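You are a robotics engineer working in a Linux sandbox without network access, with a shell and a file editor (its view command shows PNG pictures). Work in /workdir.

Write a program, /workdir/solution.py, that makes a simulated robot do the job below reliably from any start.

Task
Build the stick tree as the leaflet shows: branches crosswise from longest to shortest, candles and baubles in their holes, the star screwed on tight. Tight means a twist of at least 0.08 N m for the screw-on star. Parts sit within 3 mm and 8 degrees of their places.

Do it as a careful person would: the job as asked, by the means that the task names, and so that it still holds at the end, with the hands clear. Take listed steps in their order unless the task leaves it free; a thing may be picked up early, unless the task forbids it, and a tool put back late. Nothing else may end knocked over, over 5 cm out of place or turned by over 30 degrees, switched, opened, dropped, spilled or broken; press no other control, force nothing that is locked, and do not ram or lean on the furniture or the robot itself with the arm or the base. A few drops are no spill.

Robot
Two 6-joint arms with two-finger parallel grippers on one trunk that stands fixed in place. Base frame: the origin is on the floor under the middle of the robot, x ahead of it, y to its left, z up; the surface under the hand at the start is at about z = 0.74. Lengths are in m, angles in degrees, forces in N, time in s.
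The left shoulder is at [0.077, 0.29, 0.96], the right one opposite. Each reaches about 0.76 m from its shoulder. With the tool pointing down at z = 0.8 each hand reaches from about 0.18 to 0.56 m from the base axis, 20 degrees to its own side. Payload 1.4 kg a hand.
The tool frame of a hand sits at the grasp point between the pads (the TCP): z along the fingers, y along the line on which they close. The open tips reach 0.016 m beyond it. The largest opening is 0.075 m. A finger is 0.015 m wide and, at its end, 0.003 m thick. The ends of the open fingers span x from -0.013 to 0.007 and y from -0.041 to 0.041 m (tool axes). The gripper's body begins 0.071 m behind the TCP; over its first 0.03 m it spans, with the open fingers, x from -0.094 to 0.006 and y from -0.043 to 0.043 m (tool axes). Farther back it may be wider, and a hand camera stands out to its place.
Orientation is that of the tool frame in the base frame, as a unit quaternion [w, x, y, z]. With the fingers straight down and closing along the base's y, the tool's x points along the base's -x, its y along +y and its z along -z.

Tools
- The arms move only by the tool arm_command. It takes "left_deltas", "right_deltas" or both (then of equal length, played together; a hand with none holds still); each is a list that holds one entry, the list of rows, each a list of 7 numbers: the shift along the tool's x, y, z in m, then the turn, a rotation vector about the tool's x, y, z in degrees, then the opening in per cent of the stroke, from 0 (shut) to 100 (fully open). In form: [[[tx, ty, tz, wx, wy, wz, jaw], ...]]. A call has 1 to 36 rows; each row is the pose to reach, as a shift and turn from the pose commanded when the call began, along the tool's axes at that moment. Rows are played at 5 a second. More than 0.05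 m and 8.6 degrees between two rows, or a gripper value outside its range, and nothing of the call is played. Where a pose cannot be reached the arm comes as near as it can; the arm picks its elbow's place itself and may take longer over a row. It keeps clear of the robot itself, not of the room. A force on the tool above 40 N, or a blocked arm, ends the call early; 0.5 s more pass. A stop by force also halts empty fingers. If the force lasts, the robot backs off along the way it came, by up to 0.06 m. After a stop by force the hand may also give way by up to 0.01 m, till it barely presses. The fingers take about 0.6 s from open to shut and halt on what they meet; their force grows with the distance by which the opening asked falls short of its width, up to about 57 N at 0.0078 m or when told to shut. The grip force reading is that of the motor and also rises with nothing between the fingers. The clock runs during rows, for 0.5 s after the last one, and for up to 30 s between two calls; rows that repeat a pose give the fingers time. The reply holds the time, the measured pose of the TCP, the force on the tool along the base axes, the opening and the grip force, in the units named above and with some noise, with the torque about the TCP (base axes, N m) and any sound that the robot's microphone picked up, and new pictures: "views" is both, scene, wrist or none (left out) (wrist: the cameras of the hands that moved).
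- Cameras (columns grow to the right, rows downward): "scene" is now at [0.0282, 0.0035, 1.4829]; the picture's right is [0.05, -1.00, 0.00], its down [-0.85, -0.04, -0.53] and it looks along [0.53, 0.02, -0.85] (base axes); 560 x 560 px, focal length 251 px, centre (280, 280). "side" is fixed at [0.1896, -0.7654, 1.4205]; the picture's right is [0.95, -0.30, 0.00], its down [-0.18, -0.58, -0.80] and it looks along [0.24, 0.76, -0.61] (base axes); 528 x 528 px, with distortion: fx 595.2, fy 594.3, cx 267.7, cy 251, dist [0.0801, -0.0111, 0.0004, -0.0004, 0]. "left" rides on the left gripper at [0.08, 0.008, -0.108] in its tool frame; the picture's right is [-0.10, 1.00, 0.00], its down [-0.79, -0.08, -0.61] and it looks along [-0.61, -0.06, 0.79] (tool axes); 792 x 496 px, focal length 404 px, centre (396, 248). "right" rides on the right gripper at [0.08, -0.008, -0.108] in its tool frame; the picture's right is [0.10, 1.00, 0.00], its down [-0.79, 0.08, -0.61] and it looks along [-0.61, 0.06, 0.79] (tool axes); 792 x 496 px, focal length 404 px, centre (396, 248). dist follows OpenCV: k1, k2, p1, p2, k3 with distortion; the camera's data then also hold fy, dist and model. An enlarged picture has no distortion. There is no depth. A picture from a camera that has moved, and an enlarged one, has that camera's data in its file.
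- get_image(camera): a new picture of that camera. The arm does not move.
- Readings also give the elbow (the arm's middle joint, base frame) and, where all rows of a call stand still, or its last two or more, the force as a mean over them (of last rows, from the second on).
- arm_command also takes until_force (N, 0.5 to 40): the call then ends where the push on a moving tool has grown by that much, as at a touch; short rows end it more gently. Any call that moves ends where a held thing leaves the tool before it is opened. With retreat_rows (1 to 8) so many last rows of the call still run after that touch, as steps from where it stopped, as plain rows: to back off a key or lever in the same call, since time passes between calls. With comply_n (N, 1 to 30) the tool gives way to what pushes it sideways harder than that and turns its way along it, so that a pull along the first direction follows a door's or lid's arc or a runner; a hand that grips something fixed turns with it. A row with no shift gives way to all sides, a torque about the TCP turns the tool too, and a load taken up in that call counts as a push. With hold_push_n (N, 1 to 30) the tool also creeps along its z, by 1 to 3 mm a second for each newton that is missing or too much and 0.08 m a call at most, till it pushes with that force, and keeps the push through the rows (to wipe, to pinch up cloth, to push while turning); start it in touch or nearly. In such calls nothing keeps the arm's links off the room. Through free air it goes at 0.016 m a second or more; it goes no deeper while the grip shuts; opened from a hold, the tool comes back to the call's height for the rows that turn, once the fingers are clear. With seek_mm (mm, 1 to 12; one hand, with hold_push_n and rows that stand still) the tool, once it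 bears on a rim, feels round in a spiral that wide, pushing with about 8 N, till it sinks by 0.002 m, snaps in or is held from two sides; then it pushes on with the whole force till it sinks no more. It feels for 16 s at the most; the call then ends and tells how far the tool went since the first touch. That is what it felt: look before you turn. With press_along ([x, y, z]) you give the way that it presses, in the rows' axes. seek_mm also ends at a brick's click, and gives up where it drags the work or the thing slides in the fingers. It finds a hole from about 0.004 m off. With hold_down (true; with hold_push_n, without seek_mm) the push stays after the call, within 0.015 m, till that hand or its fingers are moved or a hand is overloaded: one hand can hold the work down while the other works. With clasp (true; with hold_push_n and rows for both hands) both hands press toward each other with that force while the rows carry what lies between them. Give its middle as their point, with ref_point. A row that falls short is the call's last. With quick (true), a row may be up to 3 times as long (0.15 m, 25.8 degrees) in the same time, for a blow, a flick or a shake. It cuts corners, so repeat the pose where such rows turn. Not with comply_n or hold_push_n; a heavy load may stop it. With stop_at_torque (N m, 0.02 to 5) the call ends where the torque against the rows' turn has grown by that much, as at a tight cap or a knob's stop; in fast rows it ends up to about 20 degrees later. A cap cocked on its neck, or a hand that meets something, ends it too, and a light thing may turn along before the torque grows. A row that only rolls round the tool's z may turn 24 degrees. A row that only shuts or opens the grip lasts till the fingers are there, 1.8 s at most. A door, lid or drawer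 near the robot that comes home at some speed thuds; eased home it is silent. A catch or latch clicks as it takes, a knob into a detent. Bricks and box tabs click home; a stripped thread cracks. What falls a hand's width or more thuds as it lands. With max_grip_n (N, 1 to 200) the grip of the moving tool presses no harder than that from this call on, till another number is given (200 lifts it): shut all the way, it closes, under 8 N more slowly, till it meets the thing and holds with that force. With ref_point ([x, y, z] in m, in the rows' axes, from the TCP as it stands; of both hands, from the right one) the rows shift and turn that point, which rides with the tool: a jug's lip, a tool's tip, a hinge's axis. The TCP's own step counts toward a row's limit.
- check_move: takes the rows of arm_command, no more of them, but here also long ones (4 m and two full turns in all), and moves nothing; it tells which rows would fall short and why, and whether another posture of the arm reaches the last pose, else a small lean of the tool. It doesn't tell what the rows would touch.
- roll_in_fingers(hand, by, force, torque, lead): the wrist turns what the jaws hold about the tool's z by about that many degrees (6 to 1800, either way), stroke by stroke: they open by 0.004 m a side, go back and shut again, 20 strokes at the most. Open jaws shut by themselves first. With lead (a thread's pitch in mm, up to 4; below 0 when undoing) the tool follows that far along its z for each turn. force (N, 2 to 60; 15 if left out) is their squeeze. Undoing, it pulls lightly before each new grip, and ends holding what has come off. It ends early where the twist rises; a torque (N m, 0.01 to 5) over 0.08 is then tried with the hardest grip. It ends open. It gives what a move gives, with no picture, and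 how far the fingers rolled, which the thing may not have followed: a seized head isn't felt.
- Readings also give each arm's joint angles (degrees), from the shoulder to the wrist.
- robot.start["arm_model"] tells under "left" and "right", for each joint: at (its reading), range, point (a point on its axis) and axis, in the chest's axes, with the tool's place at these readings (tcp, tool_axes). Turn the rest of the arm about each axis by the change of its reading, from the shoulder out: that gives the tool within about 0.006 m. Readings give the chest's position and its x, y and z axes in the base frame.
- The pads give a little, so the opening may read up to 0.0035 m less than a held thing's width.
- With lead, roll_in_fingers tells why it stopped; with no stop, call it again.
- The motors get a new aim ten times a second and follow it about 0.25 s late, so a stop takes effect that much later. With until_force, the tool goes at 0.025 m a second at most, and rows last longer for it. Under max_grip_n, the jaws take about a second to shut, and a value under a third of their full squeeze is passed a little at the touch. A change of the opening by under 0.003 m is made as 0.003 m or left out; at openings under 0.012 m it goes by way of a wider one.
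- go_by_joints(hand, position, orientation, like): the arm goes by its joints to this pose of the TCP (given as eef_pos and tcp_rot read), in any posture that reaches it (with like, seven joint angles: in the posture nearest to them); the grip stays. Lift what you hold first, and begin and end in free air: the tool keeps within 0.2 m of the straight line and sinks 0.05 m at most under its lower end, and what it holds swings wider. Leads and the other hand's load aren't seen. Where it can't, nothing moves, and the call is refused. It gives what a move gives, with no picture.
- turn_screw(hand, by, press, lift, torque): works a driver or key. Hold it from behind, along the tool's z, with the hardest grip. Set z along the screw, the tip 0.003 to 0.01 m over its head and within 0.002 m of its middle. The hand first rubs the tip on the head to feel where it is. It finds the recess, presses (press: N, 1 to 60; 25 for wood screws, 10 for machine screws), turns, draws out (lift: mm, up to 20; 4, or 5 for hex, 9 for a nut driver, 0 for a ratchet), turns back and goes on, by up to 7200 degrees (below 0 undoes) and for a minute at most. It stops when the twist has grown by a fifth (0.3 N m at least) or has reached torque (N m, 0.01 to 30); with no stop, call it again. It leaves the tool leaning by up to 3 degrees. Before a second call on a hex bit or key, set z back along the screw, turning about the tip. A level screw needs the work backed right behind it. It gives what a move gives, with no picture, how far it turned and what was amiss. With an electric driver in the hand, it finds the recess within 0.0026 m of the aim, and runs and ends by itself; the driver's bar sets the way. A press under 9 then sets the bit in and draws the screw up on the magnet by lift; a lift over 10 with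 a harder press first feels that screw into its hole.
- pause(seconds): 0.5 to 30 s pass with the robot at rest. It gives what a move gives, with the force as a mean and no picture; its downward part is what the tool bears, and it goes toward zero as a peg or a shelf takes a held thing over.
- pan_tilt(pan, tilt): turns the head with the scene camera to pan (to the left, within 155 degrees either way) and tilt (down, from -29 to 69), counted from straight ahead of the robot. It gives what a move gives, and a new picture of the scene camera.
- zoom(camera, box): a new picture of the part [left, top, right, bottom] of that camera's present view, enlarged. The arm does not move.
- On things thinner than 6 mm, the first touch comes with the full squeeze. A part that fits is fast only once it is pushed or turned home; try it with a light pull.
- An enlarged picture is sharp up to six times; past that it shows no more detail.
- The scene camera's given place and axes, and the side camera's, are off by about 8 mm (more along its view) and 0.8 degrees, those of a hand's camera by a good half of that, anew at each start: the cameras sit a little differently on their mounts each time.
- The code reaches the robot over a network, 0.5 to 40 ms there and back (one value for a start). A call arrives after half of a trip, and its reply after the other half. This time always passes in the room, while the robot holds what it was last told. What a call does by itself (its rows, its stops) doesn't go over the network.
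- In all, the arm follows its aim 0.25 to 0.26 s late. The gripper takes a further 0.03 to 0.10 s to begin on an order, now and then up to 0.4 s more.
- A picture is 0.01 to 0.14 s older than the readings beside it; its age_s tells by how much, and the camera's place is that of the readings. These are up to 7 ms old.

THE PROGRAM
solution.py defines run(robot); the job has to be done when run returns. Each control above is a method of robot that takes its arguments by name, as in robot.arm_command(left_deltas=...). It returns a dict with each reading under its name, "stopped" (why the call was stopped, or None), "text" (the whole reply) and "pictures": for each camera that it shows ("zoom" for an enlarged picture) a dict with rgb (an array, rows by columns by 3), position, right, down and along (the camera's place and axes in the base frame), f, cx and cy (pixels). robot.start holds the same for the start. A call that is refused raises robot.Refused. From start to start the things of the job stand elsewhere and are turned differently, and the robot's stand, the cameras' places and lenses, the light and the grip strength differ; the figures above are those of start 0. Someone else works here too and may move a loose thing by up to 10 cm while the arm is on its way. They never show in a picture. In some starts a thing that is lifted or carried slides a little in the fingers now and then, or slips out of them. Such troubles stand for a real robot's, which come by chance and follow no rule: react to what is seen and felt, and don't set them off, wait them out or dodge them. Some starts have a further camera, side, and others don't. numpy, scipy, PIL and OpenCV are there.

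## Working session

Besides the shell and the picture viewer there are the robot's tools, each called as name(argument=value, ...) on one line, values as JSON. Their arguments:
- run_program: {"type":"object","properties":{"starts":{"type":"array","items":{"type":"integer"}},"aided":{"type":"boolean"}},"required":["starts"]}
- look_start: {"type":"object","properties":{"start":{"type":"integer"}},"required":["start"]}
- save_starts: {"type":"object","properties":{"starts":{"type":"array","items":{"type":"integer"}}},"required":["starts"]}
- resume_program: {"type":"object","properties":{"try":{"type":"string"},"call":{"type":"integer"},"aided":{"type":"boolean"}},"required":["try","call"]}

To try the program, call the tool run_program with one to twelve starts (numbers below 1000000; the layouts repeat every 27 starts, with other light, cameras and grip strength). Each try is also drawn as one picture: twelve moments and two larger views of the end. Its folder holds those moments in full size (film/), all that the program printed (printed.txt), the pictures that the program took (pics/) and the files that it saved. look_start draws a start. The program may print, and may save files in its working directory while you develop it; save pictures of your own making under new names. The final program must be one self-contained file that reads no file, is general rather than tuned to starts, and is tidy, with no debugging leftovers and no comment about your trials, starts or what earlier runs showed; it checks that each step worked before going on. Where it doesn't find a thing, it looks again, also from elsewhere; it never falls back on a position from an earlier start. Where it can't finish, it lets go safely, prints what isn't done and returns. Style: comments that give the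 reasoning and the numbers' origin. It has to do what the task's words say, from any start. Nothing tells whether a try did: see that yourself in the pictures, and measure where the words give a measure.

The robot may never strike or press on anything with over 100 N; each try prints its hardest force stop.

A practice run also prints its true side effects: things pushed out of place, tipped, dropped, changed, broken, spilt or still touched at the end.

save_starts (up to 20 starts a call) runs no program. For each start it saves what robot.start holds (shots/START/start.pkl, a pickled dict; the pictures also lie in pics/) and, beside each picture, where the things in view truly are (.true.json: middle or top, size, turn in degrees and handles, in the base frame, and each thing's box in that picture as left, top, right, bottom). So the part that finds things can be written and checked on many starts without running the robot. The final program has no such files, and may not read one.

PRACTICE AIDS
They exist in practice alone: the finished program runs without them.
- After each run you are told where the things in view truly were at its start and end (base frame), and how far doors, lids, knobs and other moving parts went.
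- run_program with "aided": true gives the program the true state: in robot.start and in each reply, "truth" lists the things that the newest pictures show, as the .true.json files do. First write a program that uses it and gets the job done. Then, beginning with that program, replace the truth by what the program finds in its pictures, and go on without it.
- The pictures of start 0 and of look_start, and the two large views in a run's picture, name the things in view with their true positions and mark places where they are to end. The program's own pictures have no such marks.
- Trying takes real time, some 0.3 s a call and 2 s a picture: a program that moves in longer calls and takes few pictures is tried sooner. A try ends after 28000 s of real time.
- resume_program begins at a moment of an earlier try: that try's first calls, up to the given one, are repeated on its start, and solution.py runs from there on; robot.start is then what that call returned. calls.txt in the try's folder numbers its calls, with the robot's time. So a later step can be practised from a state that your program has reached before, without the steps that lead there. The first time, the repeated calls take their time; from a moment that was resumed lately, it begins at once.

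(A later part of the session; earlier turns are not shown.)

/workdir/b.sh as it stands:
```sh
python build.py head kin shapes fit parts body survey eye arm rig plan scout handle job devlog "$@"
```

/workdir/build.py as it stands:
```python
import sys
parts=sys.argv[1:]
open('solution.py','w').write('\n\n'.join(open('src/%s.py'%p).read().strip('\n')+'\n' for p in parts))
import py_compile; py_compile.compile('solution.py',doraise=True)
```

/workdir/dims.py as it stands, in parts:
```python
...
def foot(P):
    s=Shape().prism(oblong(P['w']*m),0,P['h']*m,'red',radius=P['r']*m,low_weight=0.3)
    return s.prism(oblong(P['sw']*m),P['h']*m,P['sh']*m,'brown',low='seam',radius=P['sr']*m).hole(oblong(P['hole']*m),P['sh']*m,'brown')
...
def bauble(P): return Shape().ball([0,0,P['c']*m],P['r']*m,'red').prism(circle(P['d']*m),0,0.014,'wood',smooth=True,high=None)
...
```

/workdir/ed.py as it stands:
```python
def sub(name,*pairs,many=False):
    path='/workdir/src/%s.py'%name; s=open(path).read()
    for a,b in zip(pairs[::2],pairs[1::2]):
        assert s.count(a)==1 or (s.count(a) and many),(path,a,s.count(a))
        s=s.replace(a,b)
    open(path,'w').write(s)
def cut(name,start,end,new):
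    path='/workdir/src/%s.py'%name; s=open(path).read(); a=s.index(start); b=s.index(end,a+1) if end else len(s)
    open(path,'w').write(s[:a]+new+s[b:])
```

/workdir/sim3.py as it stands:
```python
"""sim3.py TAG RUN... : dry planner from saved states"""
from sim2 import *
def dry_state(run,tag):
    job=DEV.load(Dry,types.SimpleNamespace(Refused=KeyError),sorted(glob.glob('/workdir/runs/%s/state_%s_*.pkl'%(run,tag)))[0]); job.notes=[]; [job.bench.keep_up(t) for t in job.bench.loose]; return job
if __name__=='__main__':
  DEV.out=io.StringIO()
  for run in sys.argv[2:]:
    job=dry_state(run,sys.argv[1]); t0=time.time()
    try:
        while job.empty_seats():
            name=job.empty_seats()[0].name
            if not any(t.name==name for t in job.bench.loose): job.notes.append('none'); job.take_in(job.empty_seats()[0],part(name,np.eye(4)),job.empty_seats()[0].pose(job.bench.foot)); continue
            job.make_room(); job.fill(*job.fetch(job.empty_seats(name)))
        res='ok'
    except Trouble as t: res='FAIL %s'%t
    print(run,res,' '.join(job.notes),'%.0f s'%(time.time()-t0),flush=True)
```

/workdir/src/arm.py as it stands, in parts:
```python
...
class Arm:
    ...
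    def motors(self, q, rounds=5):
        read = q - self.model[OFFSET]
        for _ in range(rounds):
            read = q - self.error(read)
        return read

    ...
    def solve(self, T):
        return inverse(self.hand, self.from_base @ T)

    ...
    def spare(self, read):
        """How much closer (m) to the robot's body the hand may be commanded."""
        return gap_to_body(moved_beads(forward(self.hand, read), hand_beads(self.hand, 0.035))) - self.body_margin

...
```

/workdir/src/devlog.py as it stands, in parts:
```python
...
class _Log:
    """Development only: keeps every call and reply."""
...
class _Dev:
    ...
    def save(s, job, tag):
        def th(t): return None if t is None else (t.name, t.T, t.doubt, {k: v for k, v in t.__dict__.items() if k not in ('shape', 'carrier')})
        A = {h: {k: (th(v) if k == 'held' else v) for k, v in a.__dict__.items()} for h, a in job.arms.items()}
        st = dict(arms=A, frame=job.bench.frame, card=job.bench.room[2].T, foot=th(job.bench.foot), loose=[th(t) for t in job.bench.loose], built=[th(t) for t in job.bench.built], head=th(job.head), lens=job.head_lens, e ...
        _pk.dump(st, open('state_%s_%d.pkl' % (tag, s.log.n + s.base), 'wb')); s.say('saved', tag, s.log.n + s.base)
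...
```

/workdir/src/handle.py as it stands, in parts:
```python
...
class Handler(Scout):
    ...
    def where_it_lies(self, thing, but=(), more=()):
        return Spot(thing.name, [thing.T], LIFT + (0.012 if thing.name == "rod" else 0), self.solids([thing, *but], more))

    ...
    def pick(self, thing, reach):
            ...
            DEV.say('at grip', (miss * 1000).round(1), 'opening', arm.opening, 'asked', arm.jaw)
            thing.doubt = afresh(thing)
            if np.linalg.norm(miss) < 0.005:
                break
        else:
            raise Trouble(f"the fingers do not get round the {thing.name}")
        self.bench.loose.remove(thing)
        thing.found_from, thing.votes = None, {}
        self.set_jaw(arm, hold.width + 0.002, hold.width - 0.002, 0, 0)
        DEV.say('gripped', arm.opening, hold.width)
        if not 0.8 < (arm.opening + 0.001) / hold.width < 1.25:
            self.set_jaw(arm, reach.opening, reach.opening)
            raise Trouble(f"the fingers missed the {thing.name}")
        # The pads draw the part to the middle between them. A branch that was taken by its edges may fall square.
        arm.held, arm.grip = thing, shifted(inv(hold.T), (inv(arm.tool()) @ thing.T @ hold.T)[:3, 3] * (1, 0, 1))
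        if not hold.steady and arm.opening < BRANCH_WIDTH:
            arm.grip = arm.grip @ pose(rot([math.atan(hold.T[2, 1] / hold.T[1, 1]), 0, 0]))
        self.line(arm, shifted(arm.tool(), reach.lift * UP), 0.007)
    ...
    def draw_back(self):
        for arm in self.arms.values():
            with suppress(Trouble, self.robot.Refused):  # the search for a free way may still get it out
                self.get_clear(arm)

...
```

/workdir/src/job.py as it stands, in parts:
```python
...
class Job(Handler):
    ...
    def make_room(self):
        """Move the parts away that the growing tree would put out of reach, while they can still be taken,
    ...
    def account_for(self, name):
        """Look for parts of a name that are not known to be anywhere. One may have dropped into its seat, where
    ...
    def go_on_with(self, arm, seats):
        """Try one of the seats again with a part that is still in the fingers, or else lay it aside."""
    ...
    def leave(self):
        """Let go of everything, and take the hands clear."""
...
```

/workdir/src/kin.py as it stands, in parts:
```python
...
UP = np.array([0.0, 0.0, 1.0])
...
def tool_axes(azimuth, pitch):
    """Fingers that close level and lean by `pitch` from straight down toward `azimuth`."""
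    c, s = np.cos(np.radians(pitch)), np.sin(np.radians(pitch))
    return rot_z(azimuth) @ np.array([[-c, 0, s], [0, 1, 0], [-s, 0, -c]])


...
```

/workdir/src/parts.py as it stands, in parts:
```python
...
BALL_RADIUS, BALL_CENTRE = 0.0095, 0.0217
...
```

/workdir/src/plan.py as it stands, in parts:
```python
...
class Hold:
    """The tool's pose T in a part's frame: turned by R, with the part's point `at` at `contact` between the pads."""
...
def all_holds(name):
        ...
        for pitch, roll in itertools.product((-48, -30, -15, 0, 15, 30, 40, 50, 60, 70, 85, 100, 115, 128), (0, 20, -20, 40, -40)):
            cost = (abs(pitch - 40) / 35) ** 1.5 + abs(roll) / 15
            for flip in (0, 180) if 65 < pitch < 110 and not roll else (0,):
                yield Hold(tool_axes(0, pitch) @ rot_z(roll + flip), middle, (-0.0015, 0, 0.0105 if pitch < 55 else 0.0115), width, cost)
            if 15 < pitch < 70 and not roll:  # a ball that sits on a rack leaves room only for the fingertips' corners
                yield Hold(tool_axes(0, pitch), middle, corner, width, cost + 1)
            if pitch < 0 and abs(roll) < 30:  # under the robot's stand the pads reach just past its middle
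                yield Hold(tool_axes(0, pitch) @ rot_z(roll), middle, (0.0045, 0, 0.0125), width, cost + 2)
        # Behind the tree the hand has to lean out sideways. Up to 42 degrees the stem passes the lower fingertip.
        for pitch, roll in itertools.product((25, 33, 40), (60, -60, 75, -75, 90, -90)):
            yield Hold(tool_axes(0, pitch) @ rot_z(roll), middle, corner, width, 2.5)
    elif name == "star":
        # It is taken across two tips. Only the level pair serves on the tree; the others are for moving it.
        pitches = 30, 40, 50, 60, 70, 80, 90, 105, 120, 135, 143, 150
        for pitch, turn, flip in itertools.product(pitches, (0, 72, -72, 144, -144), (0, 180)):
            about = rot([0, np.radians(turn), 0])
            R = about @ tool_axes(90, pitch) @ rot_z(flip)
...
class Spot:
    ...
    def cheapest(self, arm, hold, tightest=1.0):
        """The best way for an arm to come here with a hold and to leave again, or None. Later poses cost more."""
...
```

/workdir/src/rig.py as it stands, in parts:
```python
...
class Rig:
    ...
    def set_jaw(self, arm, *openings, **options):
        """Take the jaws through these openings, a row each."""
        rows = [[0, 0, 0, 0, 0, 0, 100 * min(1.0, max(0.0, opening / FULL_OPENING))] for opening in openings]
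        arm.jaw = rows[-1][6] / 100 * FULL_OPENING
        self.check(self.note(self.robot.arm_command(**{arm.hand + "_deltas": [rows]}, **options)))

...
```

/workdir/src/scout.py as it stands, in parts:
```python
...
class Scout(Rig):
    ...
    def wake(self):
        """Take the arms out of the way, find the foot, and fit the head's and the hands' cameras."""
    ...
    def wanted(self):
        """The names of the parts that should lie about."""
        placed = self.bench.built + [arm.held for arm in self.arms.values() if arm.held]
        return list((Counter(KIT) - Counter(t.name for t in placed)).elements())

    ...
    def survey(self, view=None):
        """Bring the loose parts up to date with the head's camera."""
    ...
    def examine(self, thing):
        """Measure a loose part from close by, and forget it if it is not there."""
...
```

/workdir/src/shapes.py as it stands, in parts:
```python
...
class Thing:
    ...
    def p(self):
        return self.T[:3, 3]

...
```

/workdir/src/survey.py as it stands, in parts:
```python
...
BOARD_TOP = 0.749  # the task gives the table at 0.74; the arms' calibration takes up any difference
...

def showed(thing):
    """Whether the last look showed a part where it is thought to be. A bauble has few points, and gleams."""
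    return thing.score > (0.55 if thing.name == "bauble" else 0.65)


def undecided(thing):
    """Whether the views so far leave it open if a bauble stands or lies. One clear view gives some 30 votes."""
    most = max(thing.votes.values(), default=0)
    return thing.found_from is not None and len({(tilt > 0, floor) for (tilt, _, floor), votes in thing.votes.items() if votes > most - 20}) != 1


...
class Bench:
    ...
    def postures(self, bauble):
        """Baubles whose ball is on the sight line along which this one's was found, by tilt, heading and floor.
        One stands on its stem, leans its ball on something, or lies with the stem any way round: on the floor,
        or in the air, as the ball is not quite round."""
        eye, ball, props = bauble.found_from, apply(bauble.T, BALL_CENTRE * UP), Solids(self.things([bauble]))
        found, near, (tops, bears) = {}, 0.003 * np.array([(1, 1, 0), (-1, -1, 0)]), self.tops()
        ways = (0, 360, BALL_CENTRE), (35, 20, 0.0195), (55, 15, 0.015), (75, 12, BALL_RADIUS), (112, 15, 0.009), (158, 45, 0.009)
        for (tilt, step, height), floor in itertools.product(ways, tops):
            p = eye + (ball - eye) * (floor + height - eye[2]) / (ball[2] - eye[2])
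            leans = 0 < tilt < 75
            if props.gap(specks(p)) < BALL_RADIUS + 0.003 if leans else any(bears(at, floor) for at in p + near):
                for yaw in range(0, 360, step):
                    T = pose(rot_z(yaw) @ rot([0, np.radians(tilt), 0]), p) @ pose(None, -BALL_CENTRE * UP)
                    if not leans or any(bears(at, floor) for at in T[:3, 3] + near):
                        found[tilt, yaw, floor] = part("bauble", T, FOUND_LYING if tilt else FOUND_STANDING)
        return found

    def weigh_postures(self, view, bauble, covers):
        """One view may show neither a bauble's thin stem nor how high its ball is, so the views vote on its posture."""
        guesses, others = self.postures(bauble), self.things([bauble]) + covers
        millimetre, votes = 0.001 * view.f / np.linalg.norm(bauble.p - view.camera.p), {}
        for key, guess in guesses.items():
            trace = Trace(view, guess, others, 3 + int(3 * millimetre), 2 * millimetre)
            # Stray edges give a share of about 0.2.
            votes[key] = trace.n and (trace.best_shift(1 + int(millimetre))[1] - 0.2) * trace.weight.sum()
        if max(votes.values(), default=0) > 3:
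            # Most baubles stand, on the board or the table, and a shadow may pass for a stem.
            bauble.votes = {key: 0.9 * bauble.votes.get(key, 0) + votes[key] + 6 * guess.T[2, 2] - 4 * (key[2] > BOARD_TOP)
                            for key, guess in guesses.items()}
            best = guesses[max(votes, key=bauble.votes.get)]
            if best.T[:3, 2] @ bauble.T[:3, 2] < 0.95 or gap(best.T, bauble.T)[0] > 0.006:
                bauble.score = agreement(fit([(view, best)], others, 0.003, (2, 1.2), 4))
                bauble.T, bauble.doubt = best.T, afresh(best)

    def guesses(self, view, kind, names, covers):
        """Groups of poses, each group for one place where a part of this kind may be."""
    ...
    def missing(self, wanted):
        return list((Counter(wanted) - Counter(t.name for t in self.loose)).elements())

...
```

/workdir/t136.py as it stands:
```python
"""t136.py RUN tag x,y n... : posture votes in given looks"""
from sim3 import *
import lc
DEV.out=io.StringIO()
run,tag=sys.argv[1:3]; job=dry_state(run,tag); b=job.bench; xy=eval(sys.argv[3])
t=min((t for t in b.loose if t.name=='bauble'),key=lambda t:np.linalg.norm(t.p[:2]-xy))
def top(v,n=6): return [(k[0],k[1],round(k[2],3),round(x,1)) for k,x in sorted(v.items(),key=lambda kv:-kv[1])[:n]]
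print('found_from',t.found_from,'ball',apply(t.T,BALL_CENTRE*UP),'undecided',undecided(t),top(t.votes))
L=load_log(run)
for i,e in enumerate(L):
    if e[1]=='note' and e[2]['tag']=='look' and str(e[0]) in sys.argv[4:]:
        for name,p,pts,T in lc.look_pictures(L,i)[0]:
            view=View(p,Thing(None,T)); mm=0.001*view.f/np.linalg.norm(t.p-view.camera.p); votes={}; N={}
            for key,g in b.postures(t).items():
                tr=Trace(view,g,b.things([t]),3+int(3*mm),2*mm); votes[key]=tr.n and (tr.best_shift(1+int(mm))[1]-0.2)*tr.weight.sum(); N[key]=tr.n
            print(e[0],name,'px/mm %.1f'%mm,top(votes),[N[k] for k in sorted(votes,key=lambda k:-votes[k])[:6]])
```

```bash
cd /workdir && export OMP_NUM_THREADS=1 && sed -i 's/round(x,1))/round(float(x),1))/' t136.py; grep -E "examine|pick bauble" runs/031_start78/dev.txt | head -8; python t136.py 031_start78 n13 0.28,0.2 $(grep -E "examine bauble \[0.2|pick bauble.*up 0.[78]" runs/031_start78/dev.txt | sed 's/^.\([0-9]*\).*/\1/' | head -6) | cut -c1-210; grep -E "examine|pick bauble" runs/032_start80/dev.txt | head -12; ls runs/032_start80/state_n1[3-7]*
```

```text
[46] examine bauble [0.289 0.208 0.741] 0.96 24 up 0.82 True
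[49] examine bauble [0.288 0.21  0.741] 1.00 27 up 0.82 True
[52] examine bauble [0.288 0.206 0.741] 0.95 26 up 0.82 True
[55] examine bauble [ 0.612 -0.347  0.739] 0.97 26 up 1.00 True
[58] examine bauble [ 0.613 -0.35   0.74 ] 0.73 11 up 1.00 False
[455] pick bauble score 0.91 seen 23 moved 0.0004 2.1 up 0.81
[457] pick bauble score 1.00 seen 25 moved 0.0002 0.6 up 0.81
[479] pick bauble score 1.00 seen 23 moved 0.0011 6.5 up 1.00
found_from [0.042  0.0063 1.478 ] ball [0.3    0.2053 0.7587] undecided False [(35, 340, 0.74, 120.2), (35, 320, 0.74, 115.5), (35, 0, 0.74, 115.0), (35, 300, 0.74, 106.1), (35, 20, 0.74, 105.3), (35, 280, 0.74
46 left px/mm 2.0 [(112, 330, 0.749, 19.7), (75, 72, 0.749, 19.4), (55, 285, 0.74, 19.1), (35, 340, 0.74, 19.0), (75, 336, 0.749, 18.2), (112, 60, 0.749, 18.1)] [47, 46, 46, 42, 45, 48]
49 right px/mm 2.1 [(35, 0, 0.74, 25.3), (35, 340, 0.74, 25.2), (35, 20, 0.74, 23.9), (35, 320, 0.74, 22.2), (35, 60, 0.74, 21.1), (35, 40, 0.74, 21.0)] [46, 45, 45, 42, 46, 46]
52 left px/mm 2.1 [(35, 340, 0.74, 24.6), (35, 0, 0.74, 24.1), (35, 320, 0.74, 23.1), (35, 20, 0.74, 21.0), (35, 300, 0.74, 19.8), (75, 264, 0.749, 18.6)] [45, 44, 42, 41, 39, 41]
455 left px/mm 2.0 [(75, 72, 0.749, 22.5), (75, 288, 0.749, 22.1), (35, 340, 0.74, 21.8), (75, 264, 0.749, 21.8), (75, 96, 0.749, 21.7), (55, 0, 0.74, 21.7)] [47, 47, 40, 46, 48, 45]
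457 left px/mm 2.3 [(112, 300, 0.749, 22.9), (75, 288, 0.749, 22.4), (75, 264, 0.749, 21.8), (35, 340, 0.74, 21.3), (75, 276, 0.749, 21.1), (55, 0, 0.74, 21.1)] [49, 47, 46, 40, 46, 45]
[46] examine bauble [ 0.565 -0.469  0.74 ] 1.00 23 up 1.00 False
[49] examine bauble [0.583 0.257 0.749] 0.99 19 up 1.00 True
[52] examine bauble [0.584 0.262 0.749] 0.98 15 up 1.00 True
[55] examine bauble [0.581 0.254 0.75 ] 0.71 21 up 1.00 True
[58] examine bauble [0.307 0.302 0.749] 0.94 18 up 1.00 False
[81] pick bauble score 1.00 seen 27 moved 0.0014 5.6 up 1.00
[83] pick bauble score 0.94 seen 29 moved 0.0010 2.5 up 1.00
[462] examine bauble [0.664 0.27  0.742] 0.76 25 up 0.21 True
[466] examine bauble [0.664 0.243 0.743] 0.81 8 up 0.24 False
[672] pick bauble score 0.98 seen 19 moved 0.0052 1.9 up 0.17
[674] pick bauble score 1.00 seen 20 moved 0.0010 1.9 up 0.14
[676] pick bauble score 0.90 seen 21 moved 0.0012 2.5 up 0.13
runs/032_start80/state_n13_668.pkl
runs/032_start80/state_n14_733.pkl
runs/032_start80/state_n15_764.pkl
runs/032_start80/state_n16_799.pkl
runs/032_start80/state_n17_835.pkl
```

```bash
cd /workdir && export OMP_NUM_THREADS=1 && sed -n 1,12p src/survey.py && python - <<'E'
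from ed import *
sub('survey','''        ways = (0, 360, BALL_CENTRE), (35, 20, 0.0195), (55, 15, 0.015), (75, 12, BALL_RADIUS), (112, 15, 0.009), (158, 45, 0.009)
        for (tilt, step, height), floor in itertools.product(ways, tops):''','''        for (tilt, (step, height, _)), floor in itertools.product(POSTURES.items(), tops):''',
'''            # Most baubles stand, on the board or the table, and a shadow may pass for a stem.
            bauble.votes = {key: 0.9 * bauble.votes.get(key, 0) + votes[key] + 6 * guess.T[2, 2] - 4 * (key[2] > BOARD_TOP)
                            for key, guess in guesses.items()}''','''            bauble.votes = {key: 0.9 * bauble.votes.get(key, 0) + votes[key] + POSTURES[key[0]][2] - 4 * (key[2] > BOARD_TOP)
                            for key in guesses}''',
'''def showed(thing):''','''# How a bauble may rest. For each tilt: the step between the headings to try, the height of its ball, and a start in
# votes, since most baubles stand (on the board or the table) and a shadow may pass for a stem.
POSTURES = {0: (360, BALL_CENTRE, 4.5), 35: (20, 0.0195, 1), 55: (15, 0.015, 0), 75: (12, BALL_RADIUS, 0),
            112: (15, 0.009, -4), 158: (45, 0.009, -7)}


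def showed(thing):''')
E
cat > t138.py <<'E'
from sim3 import *
DEV.out=io.StringIO()
for run in ('032_start104','028_start50'):
    job=dry_state(run,'awake'); b=job.bench
    t=min((t for t in b.loose if t.name=='bauble'),key=lambda t:t.p[0]); every=b.loose; print(run,[(x.name,x.p.round(3)) for x in every if np.linalg.norm(x.p-t.p)<.16])
    for a in job.arms.values(): a.body_margin=.006
    b.loose=[t]; spot=job.where_it_lies(t)
    for z in (.0135,.015,.0165,.018):
        out=[]
        for x in (-.003,0,.003):
            for pitch in (-31,-33,-35,-37):
                h=Hold(tool_axes(0,pitch),BALL_CENTRE*UP,(x,0,z),.019,9,False)
                for lim in (1,1.3,1.7):
                    r=spot.cheapest(job.arms['right'],h,lim)
                    if r: out.append('x%+.0f p%d t%.1f c%.1f sp%.1f'%(1000*x,pitch,lim,r.cost,1000*r.arm.spare(r.arm.motors(r.arm.solve(r.T@h.T),1)))); break
        print(z,out)
E
python t138.py
```

```text
# ---------------------------------------------------------------- finding the parts

BOARD_TOP = 0.749  # the task gives the table at 0.74; the arms' calibration takes up any difference


def stitched(pictures):
    """Enlarged pictures from one camera as one picture, blended where they overlap."""
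    f = pictures[0]["f"]
    spans = np.array([[-p["cx"], -p["cy"], p["rgb"].shape[1] - p["cx"], p["rgb"].shape[0] - p["cy"]]
                      for p in pictures]) * [[f / p["f"]] for p in pictures]
    corner = spans[:, :2].min(0)
    size = tuple(int(v) for v in spans[:, 2:].max(0) - corner)
032_start104 [('branch 7', array([ 0.23 , -0.241,  0.759])), ('bauble', array([ 0.189, -0.145,  0.74 ]))]
0.0135 []
0.015 ['x-3 p-35 t1.3 c8.6 sp0.4', 'x+0 p-35 t1.7 c12.0 sp2.9']
0.0165 ['x-3 p-31 t1.7 c10.5 sp1.2', 'x-3 p-33 t1.3 c8.7 sp1.2', 'x-3 p-35 t1.0 c6.6 sp1.3', 'x+0 p-33 t1.7 c10.2 sp3.7', 'x+0 p-35 t1.3 c7.3 sp3.7', 'x+3 p-33 t1.7 c9.3 sp2.2']
0.018 ['x-3 p-31 t1.3 c7.6 sp2.0', 'x-3 p-33 t1.0 c6.6 sp2.1', 'x-3 p-35 t1.0 c5.5 sp2.2', 'x-3 p-37 t1.7 c9.6 sp2.3', 'x+0 p-31 t1.7 c9.6 sp4.5', 'x+0 p-33 t1.0 c7.2 sp0.5', 'x+0 p-35 t1.0 c5.4 sp4.6', 'x+3 p-31 t1.7 c11.5 sp2.9', 'x+3 p-33 t1.0 c6.6 sp3.0', 'x+3 p-35 t1.3 c7.5 sp7.0']
028_start50 [('branch 7', array([ 0.209, -0.242,  0.759])), ('bauble', array([ 0.169, -0.148,  0.74 ]))]
0.0135 []
0.015 ['x+0 p-33 t1.7 c12.6 sp1.6']
0.0165 ['x-3 p-33 t1.3 c8.6 sp0.0', 'x-3 p-35 t1.0 c7.6 sp0.1', 'x+0 p-33 t1.3 c8.0 sp2.4', 'x+0 p-35 t1.7 c11.2 sp2.5', 'x+3 p-33 t1.3 c7.8 sp4.9']
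0.018 ['x-3 p-31 t1.0 c7.4 sp0.6', 'x-3 p-33 t1.0 c6.4 sp0.8', 'x-3 p-35 t1.0 c6.1 sp1.0', 'x+0 p-31 t1.3 c8.2 sp3.2', 'x+0 p-33 t1.0 c6.0 sp3.2', 'x+0 p-35 t1.3 c7.2 sp3.4', 'x+3 p-31 t1.3 c8.8 sp1.6', 'x+3 p-33 t1.0 c5.5 sp5.7']
```

```bash
cd /workdir && export OMP_NUM_THREADS=1 && python - <<'E'
from ed import *
sub('plan','''        # Behind the tree the hand has to lean out sideways.''','''        # Farther under it only the fingertips' ends get at the ball, with the gripper's body just over the board and
        # its camera just off the stand. That will do for moving the bauble away.
        for pitch, short in itertools.product((-33, -35), (0, 1, 2)):
            yield Hold(tool_axes(0, pitch), middle, (-0.0005, 0, 0.016 + 0.001 * short), width, 6 + 2 * short, False)
        # Behind the tree the hand has to lean out sideways.''')
sub('handle','''        self.set_jaw(arm, hold.width + 0.002, hold.width - 0.002, 0, 0)
''','''        squirts = thing.name == "bauble" and not hold.steady  # from between the fingertips' ends, under a hard grip
        self.set_jaw(arm, hold.width + 0.002, hold.width - 0.002, 0, 0, max_grip_n=8 if squirts else 200)
''')
E
cat > src/xe.py <<'E'
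def run(robot):
    robot = DEV.log = _Log(robot); job = Job(robot)
    job.wake(); DEV.save(job, 'awake'); job.account_for('bauble')
    for k in range(4):
        try:
            if k: job.draw_back(); job.survey()
            for a in job.arms.values():
                if a.held: job.go_on_with(a, [])
            t = min((t for t in job.bench.loose if t.name == 'bauble'), key=lambda t: t.p[0])
            if t.p[0] > job.bench.foot.p[0] - 0.16: print('out', t.p.round(3), job.bench.missing(job.wanted())); break
            if undecided(t): job.examine(t)
            job.safe = {x: x.T for x in job.bench.loose if x is not t}; job.make_room()
        except (Trouble, robot.Refused) as e: print('T', e); DEV.say('TROUBLE', e)
    job.leave(); DEV.save(job, 'end')
E
sh b.sh xe; python sim3.py awake 032_start104
```

```text
032_start104 ok mv:b3 mv:baubleR mv:b7 mv:b8 mv:bauble mv:star 65 s
```

```bash
cd /workdir && ls && cat b.sh && wc -l src/*.py solution.py good_033.py
```

```text
__pycache__
b.sh
build.py
dims.py
dl.sh
dv.py
e1.py
e2.py
e3.py
e4.py
e5.py
e6.py
e7.py
ed.py
endf.py
endm.py
final.py
good_033.py
kin0.py
lay.py
lc.py
lh.py
lk.py
mont.py
mv.py
pics
rp.py
runs
shots
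sim.py
sim2.py
sim3.py
solution.py
src
src_bak10
src_bak11
src_bak12
src_bak13
src_bak14
src_bak7
src_bak8
src_bak9
start0
t1.py
t10.py
t100.py
t101.py
t102.py
t103.py
t104.py
t105.py
t106.py
t107.py
t11.py
t110.py
t111.py
t112.py
t113.py
t114.py
t115.py
t116.py
t117.py
t118.py
t12.py
t120.py
t121.py
t122.py
t123.py
t124.py
t125.py
t126.py
t127.py
t128.py
t13.py
t130.py
t131.py
t132.py
t133.py
t134.py
t135.py
t136.py
t137.py
t138.py
t14.py
t15.py
t16.py
t17.py
t18.py
t19.py
t2.py
t20.py
t21.py
t22.py
t23.py
t24.py
t25.py
t26.py
t27.py
t28.py
t3.py
t30.py
t31.py
t32.py
t33.py
t34.py
t4.py
t40.py
t41.py
t42.py
t43.py
t5.py
t50.py
t51.py
t52.py
t6.py
t60.py
t61.py
t62.py
t63.py
t64.py
t65.py
t66.py
t67.py
t68.py
t7.py
t70.py
t71.py
t72.py
t73.py
t74.py
t75.py
t76.py
t77.py
t8.py
t80.py
t81.py
t82.py
t83.py
t84.py
t85.py
t86.py
t87.py
t9.py
t90.py
t91.py
t92.py
t93.py
t94.py
t95.py
t96.py
t_kin.py
tm.py
tmp
tr.py
tw.py
undef.py
undef2.py
python build.py head kin shapes fit parts body survey eye arm rig plan scout handle job devlog "$@"
   239 src/arm.py
   173 src/body.py
    59 src/devlog.py
    11 src/doc.py
    26 src/eye.py
   262 src/fit.py
   289 src/handle.py
    14 src/head.py
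   459 src/job.py
   167 src/kin.py
    11 src/main.py
   159 src/parts.py
   198 src/plan.py
   293 src/rig.py
   157 src/scout.py
   176 src/shapes.py
   338 src/survey.py
    22 src/x1.py
    38 src/x2.py
    65 src/x3.py
    13 src/x4.py
    25 src/x5.py
     9 src/x6.py
    38 src/x7.py
    29 src/x8.py
    48 src/x9.py
    27 src/x_base.py
    16 src/xa.py
    23 src/xb.py
    18 src/xc.py
    15 src/xd.py
    14 src/xe.py
  3052 solution.py
  2955 good_033.py
  9438 total
```

```bash
cd /workdir && cat src/xe.py; diff -r src_bak14 src | head -200
```

```text
def run(robot):
    robot = DEV.log = _Log(robot); job = Job(robot)
    job.wake(); DEV.save(job, 'awake'); job.account_for('bauble')
    for k in range(4):
        try:
            if k: job.draw_back(); job.survey()
            for a in job.arms.values():
                if a.held: job.go_on_with(a, [])
            t = min((t for t in job.bench.loose if t.name == 'bauble'), key=lambda t: t.p[0])
            if t.p[0] > job.bench.foot.p[0] - 0.16: print('out', t.p.round(3), job.bench.missing(job.wanted())); break
            if undecided(t): job.examine(t)
            job.safe = {x: x.T for x in job.bench.loose if x is not t}; job.make_room()
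        except (Trouble, robot.Refused) as e: print('T', e); DEV.say('TROUBLE', e)
    job.leave(); DEV.save(job, 'end')
diff -r src_bak14/handle.py src/handle.py
81c81,82
<         self.set_jaw(arm, hold.width + 0.002, hold.width - 0.002, 0, 0)
---
>         squirts = thing.name == "bauble" and not hold.steady  # from between the fingertips' ends, under a hard grip
>         self.set_jaw(arm, hold.width + 0.002, hold.width - 0.002, 0, 0, max_grip_n=8 if squirts else 200)
diff -r src_bak14/job.py src/job.py
32c32,33
<     star = Seat("star", pose(None, (0, 0, BRANCH_HEIGHT / 2 + STAR_SEAT)), branches[-1].depth - BRANCH_HEIGHT - STAR_SEAT, branches[-1])
---
>     # The star's thread has six whole turns, so it ends facing as it is put on: in line with the longest branch.
>     star = Seat("star", pose(rot_z(90), (0, 0, BRANCH_HEIGHT / 2 + STAR_SEAT)), branches[-1].depth - BRANCH_HEIGHT - STAR_SEAT, branches[-1])
diff -r src_bak14/plan.py src/plan.py
48a49,52
>         # Farther under it only the fingertips' ends get at the ball, with the gripper's body just over the board and
>         # its camera just off the stand. That will do for moving the bauble away.
>         for pitch, short in itertools.product((-33, -35), (0, 1, 2)):
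>             yield Hold(tool_axes(0, pitch), middle, (-0.0005, 0, 0.016 + 0.001 * short), width, 6 + 2 * short, False)
96,97c100,101
<     """The turns that leave a part as it is. A star that is being seated may face any way."""
<     step = 90 if name == "rod" else 5 if name == "candle" and seated else 15 if name in ("candle", "bauble") or seated and name == "star" else 180
---
>     """The turns that leave a part as it is. A candle has so little room at its seat that it needs finer steps."""
>     step = {"rod": 90, "candle": 5 if seated else 15, "bauble": 15}.get(name, 180)
diff -r src_bak14/survey.py src/survey.py
51a52,57
> # How a bauble may rest. For each tilt: the step between the headings to try, the height of its ball, and a start in
> # votes, since most baubles stand (on the board or the table) and a shadow may pass for a stem.
> POSTURES = {0: (360, BALL_CENTRE, 4.5), 35: (20, 0.0195, 1), 55: (15, 0.015, 0), 75: (12, BALL_RADIUS, 0),
>             112: (15, 0.009, -4), 158: (45, 0.009, -7)}
> 
> 
205,206c211
<         ways = (0, 360, BALL_CENTRE), (35, 20, 0.0195), (55, 15, 0.015), (75, 12, BALL_RADIUS), (112, 15, 0.009), (158, 45, 0.009)
<         for (tilt, step, height), floor in itertools.product(ways, tops):
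---
>         for (tilt, (step, height, _)), floor in itertools.product(POSTURES.items(), tops):
225,227c230,231
<             # Most baubles stand, on the board or the table, and a shadow may pass for a stem.
<             bauble.votes = {key: 0.9 * bauble.votes.get(key, 0) + votes[key] + 6 * guess.T[2, 2] - 4 * (key[2] > BOARD_TOP)
<                             for key, guess in guesses.items()}
---
>             bauble.votes = {key: 0.9 * bauble.votes.get(key, 0) + votes[key] + POSTURES[key[0]][2] - 4 * (key[2] > BOARD_TOP)
>                             for key in guesses}
Only in src: xe.py
```

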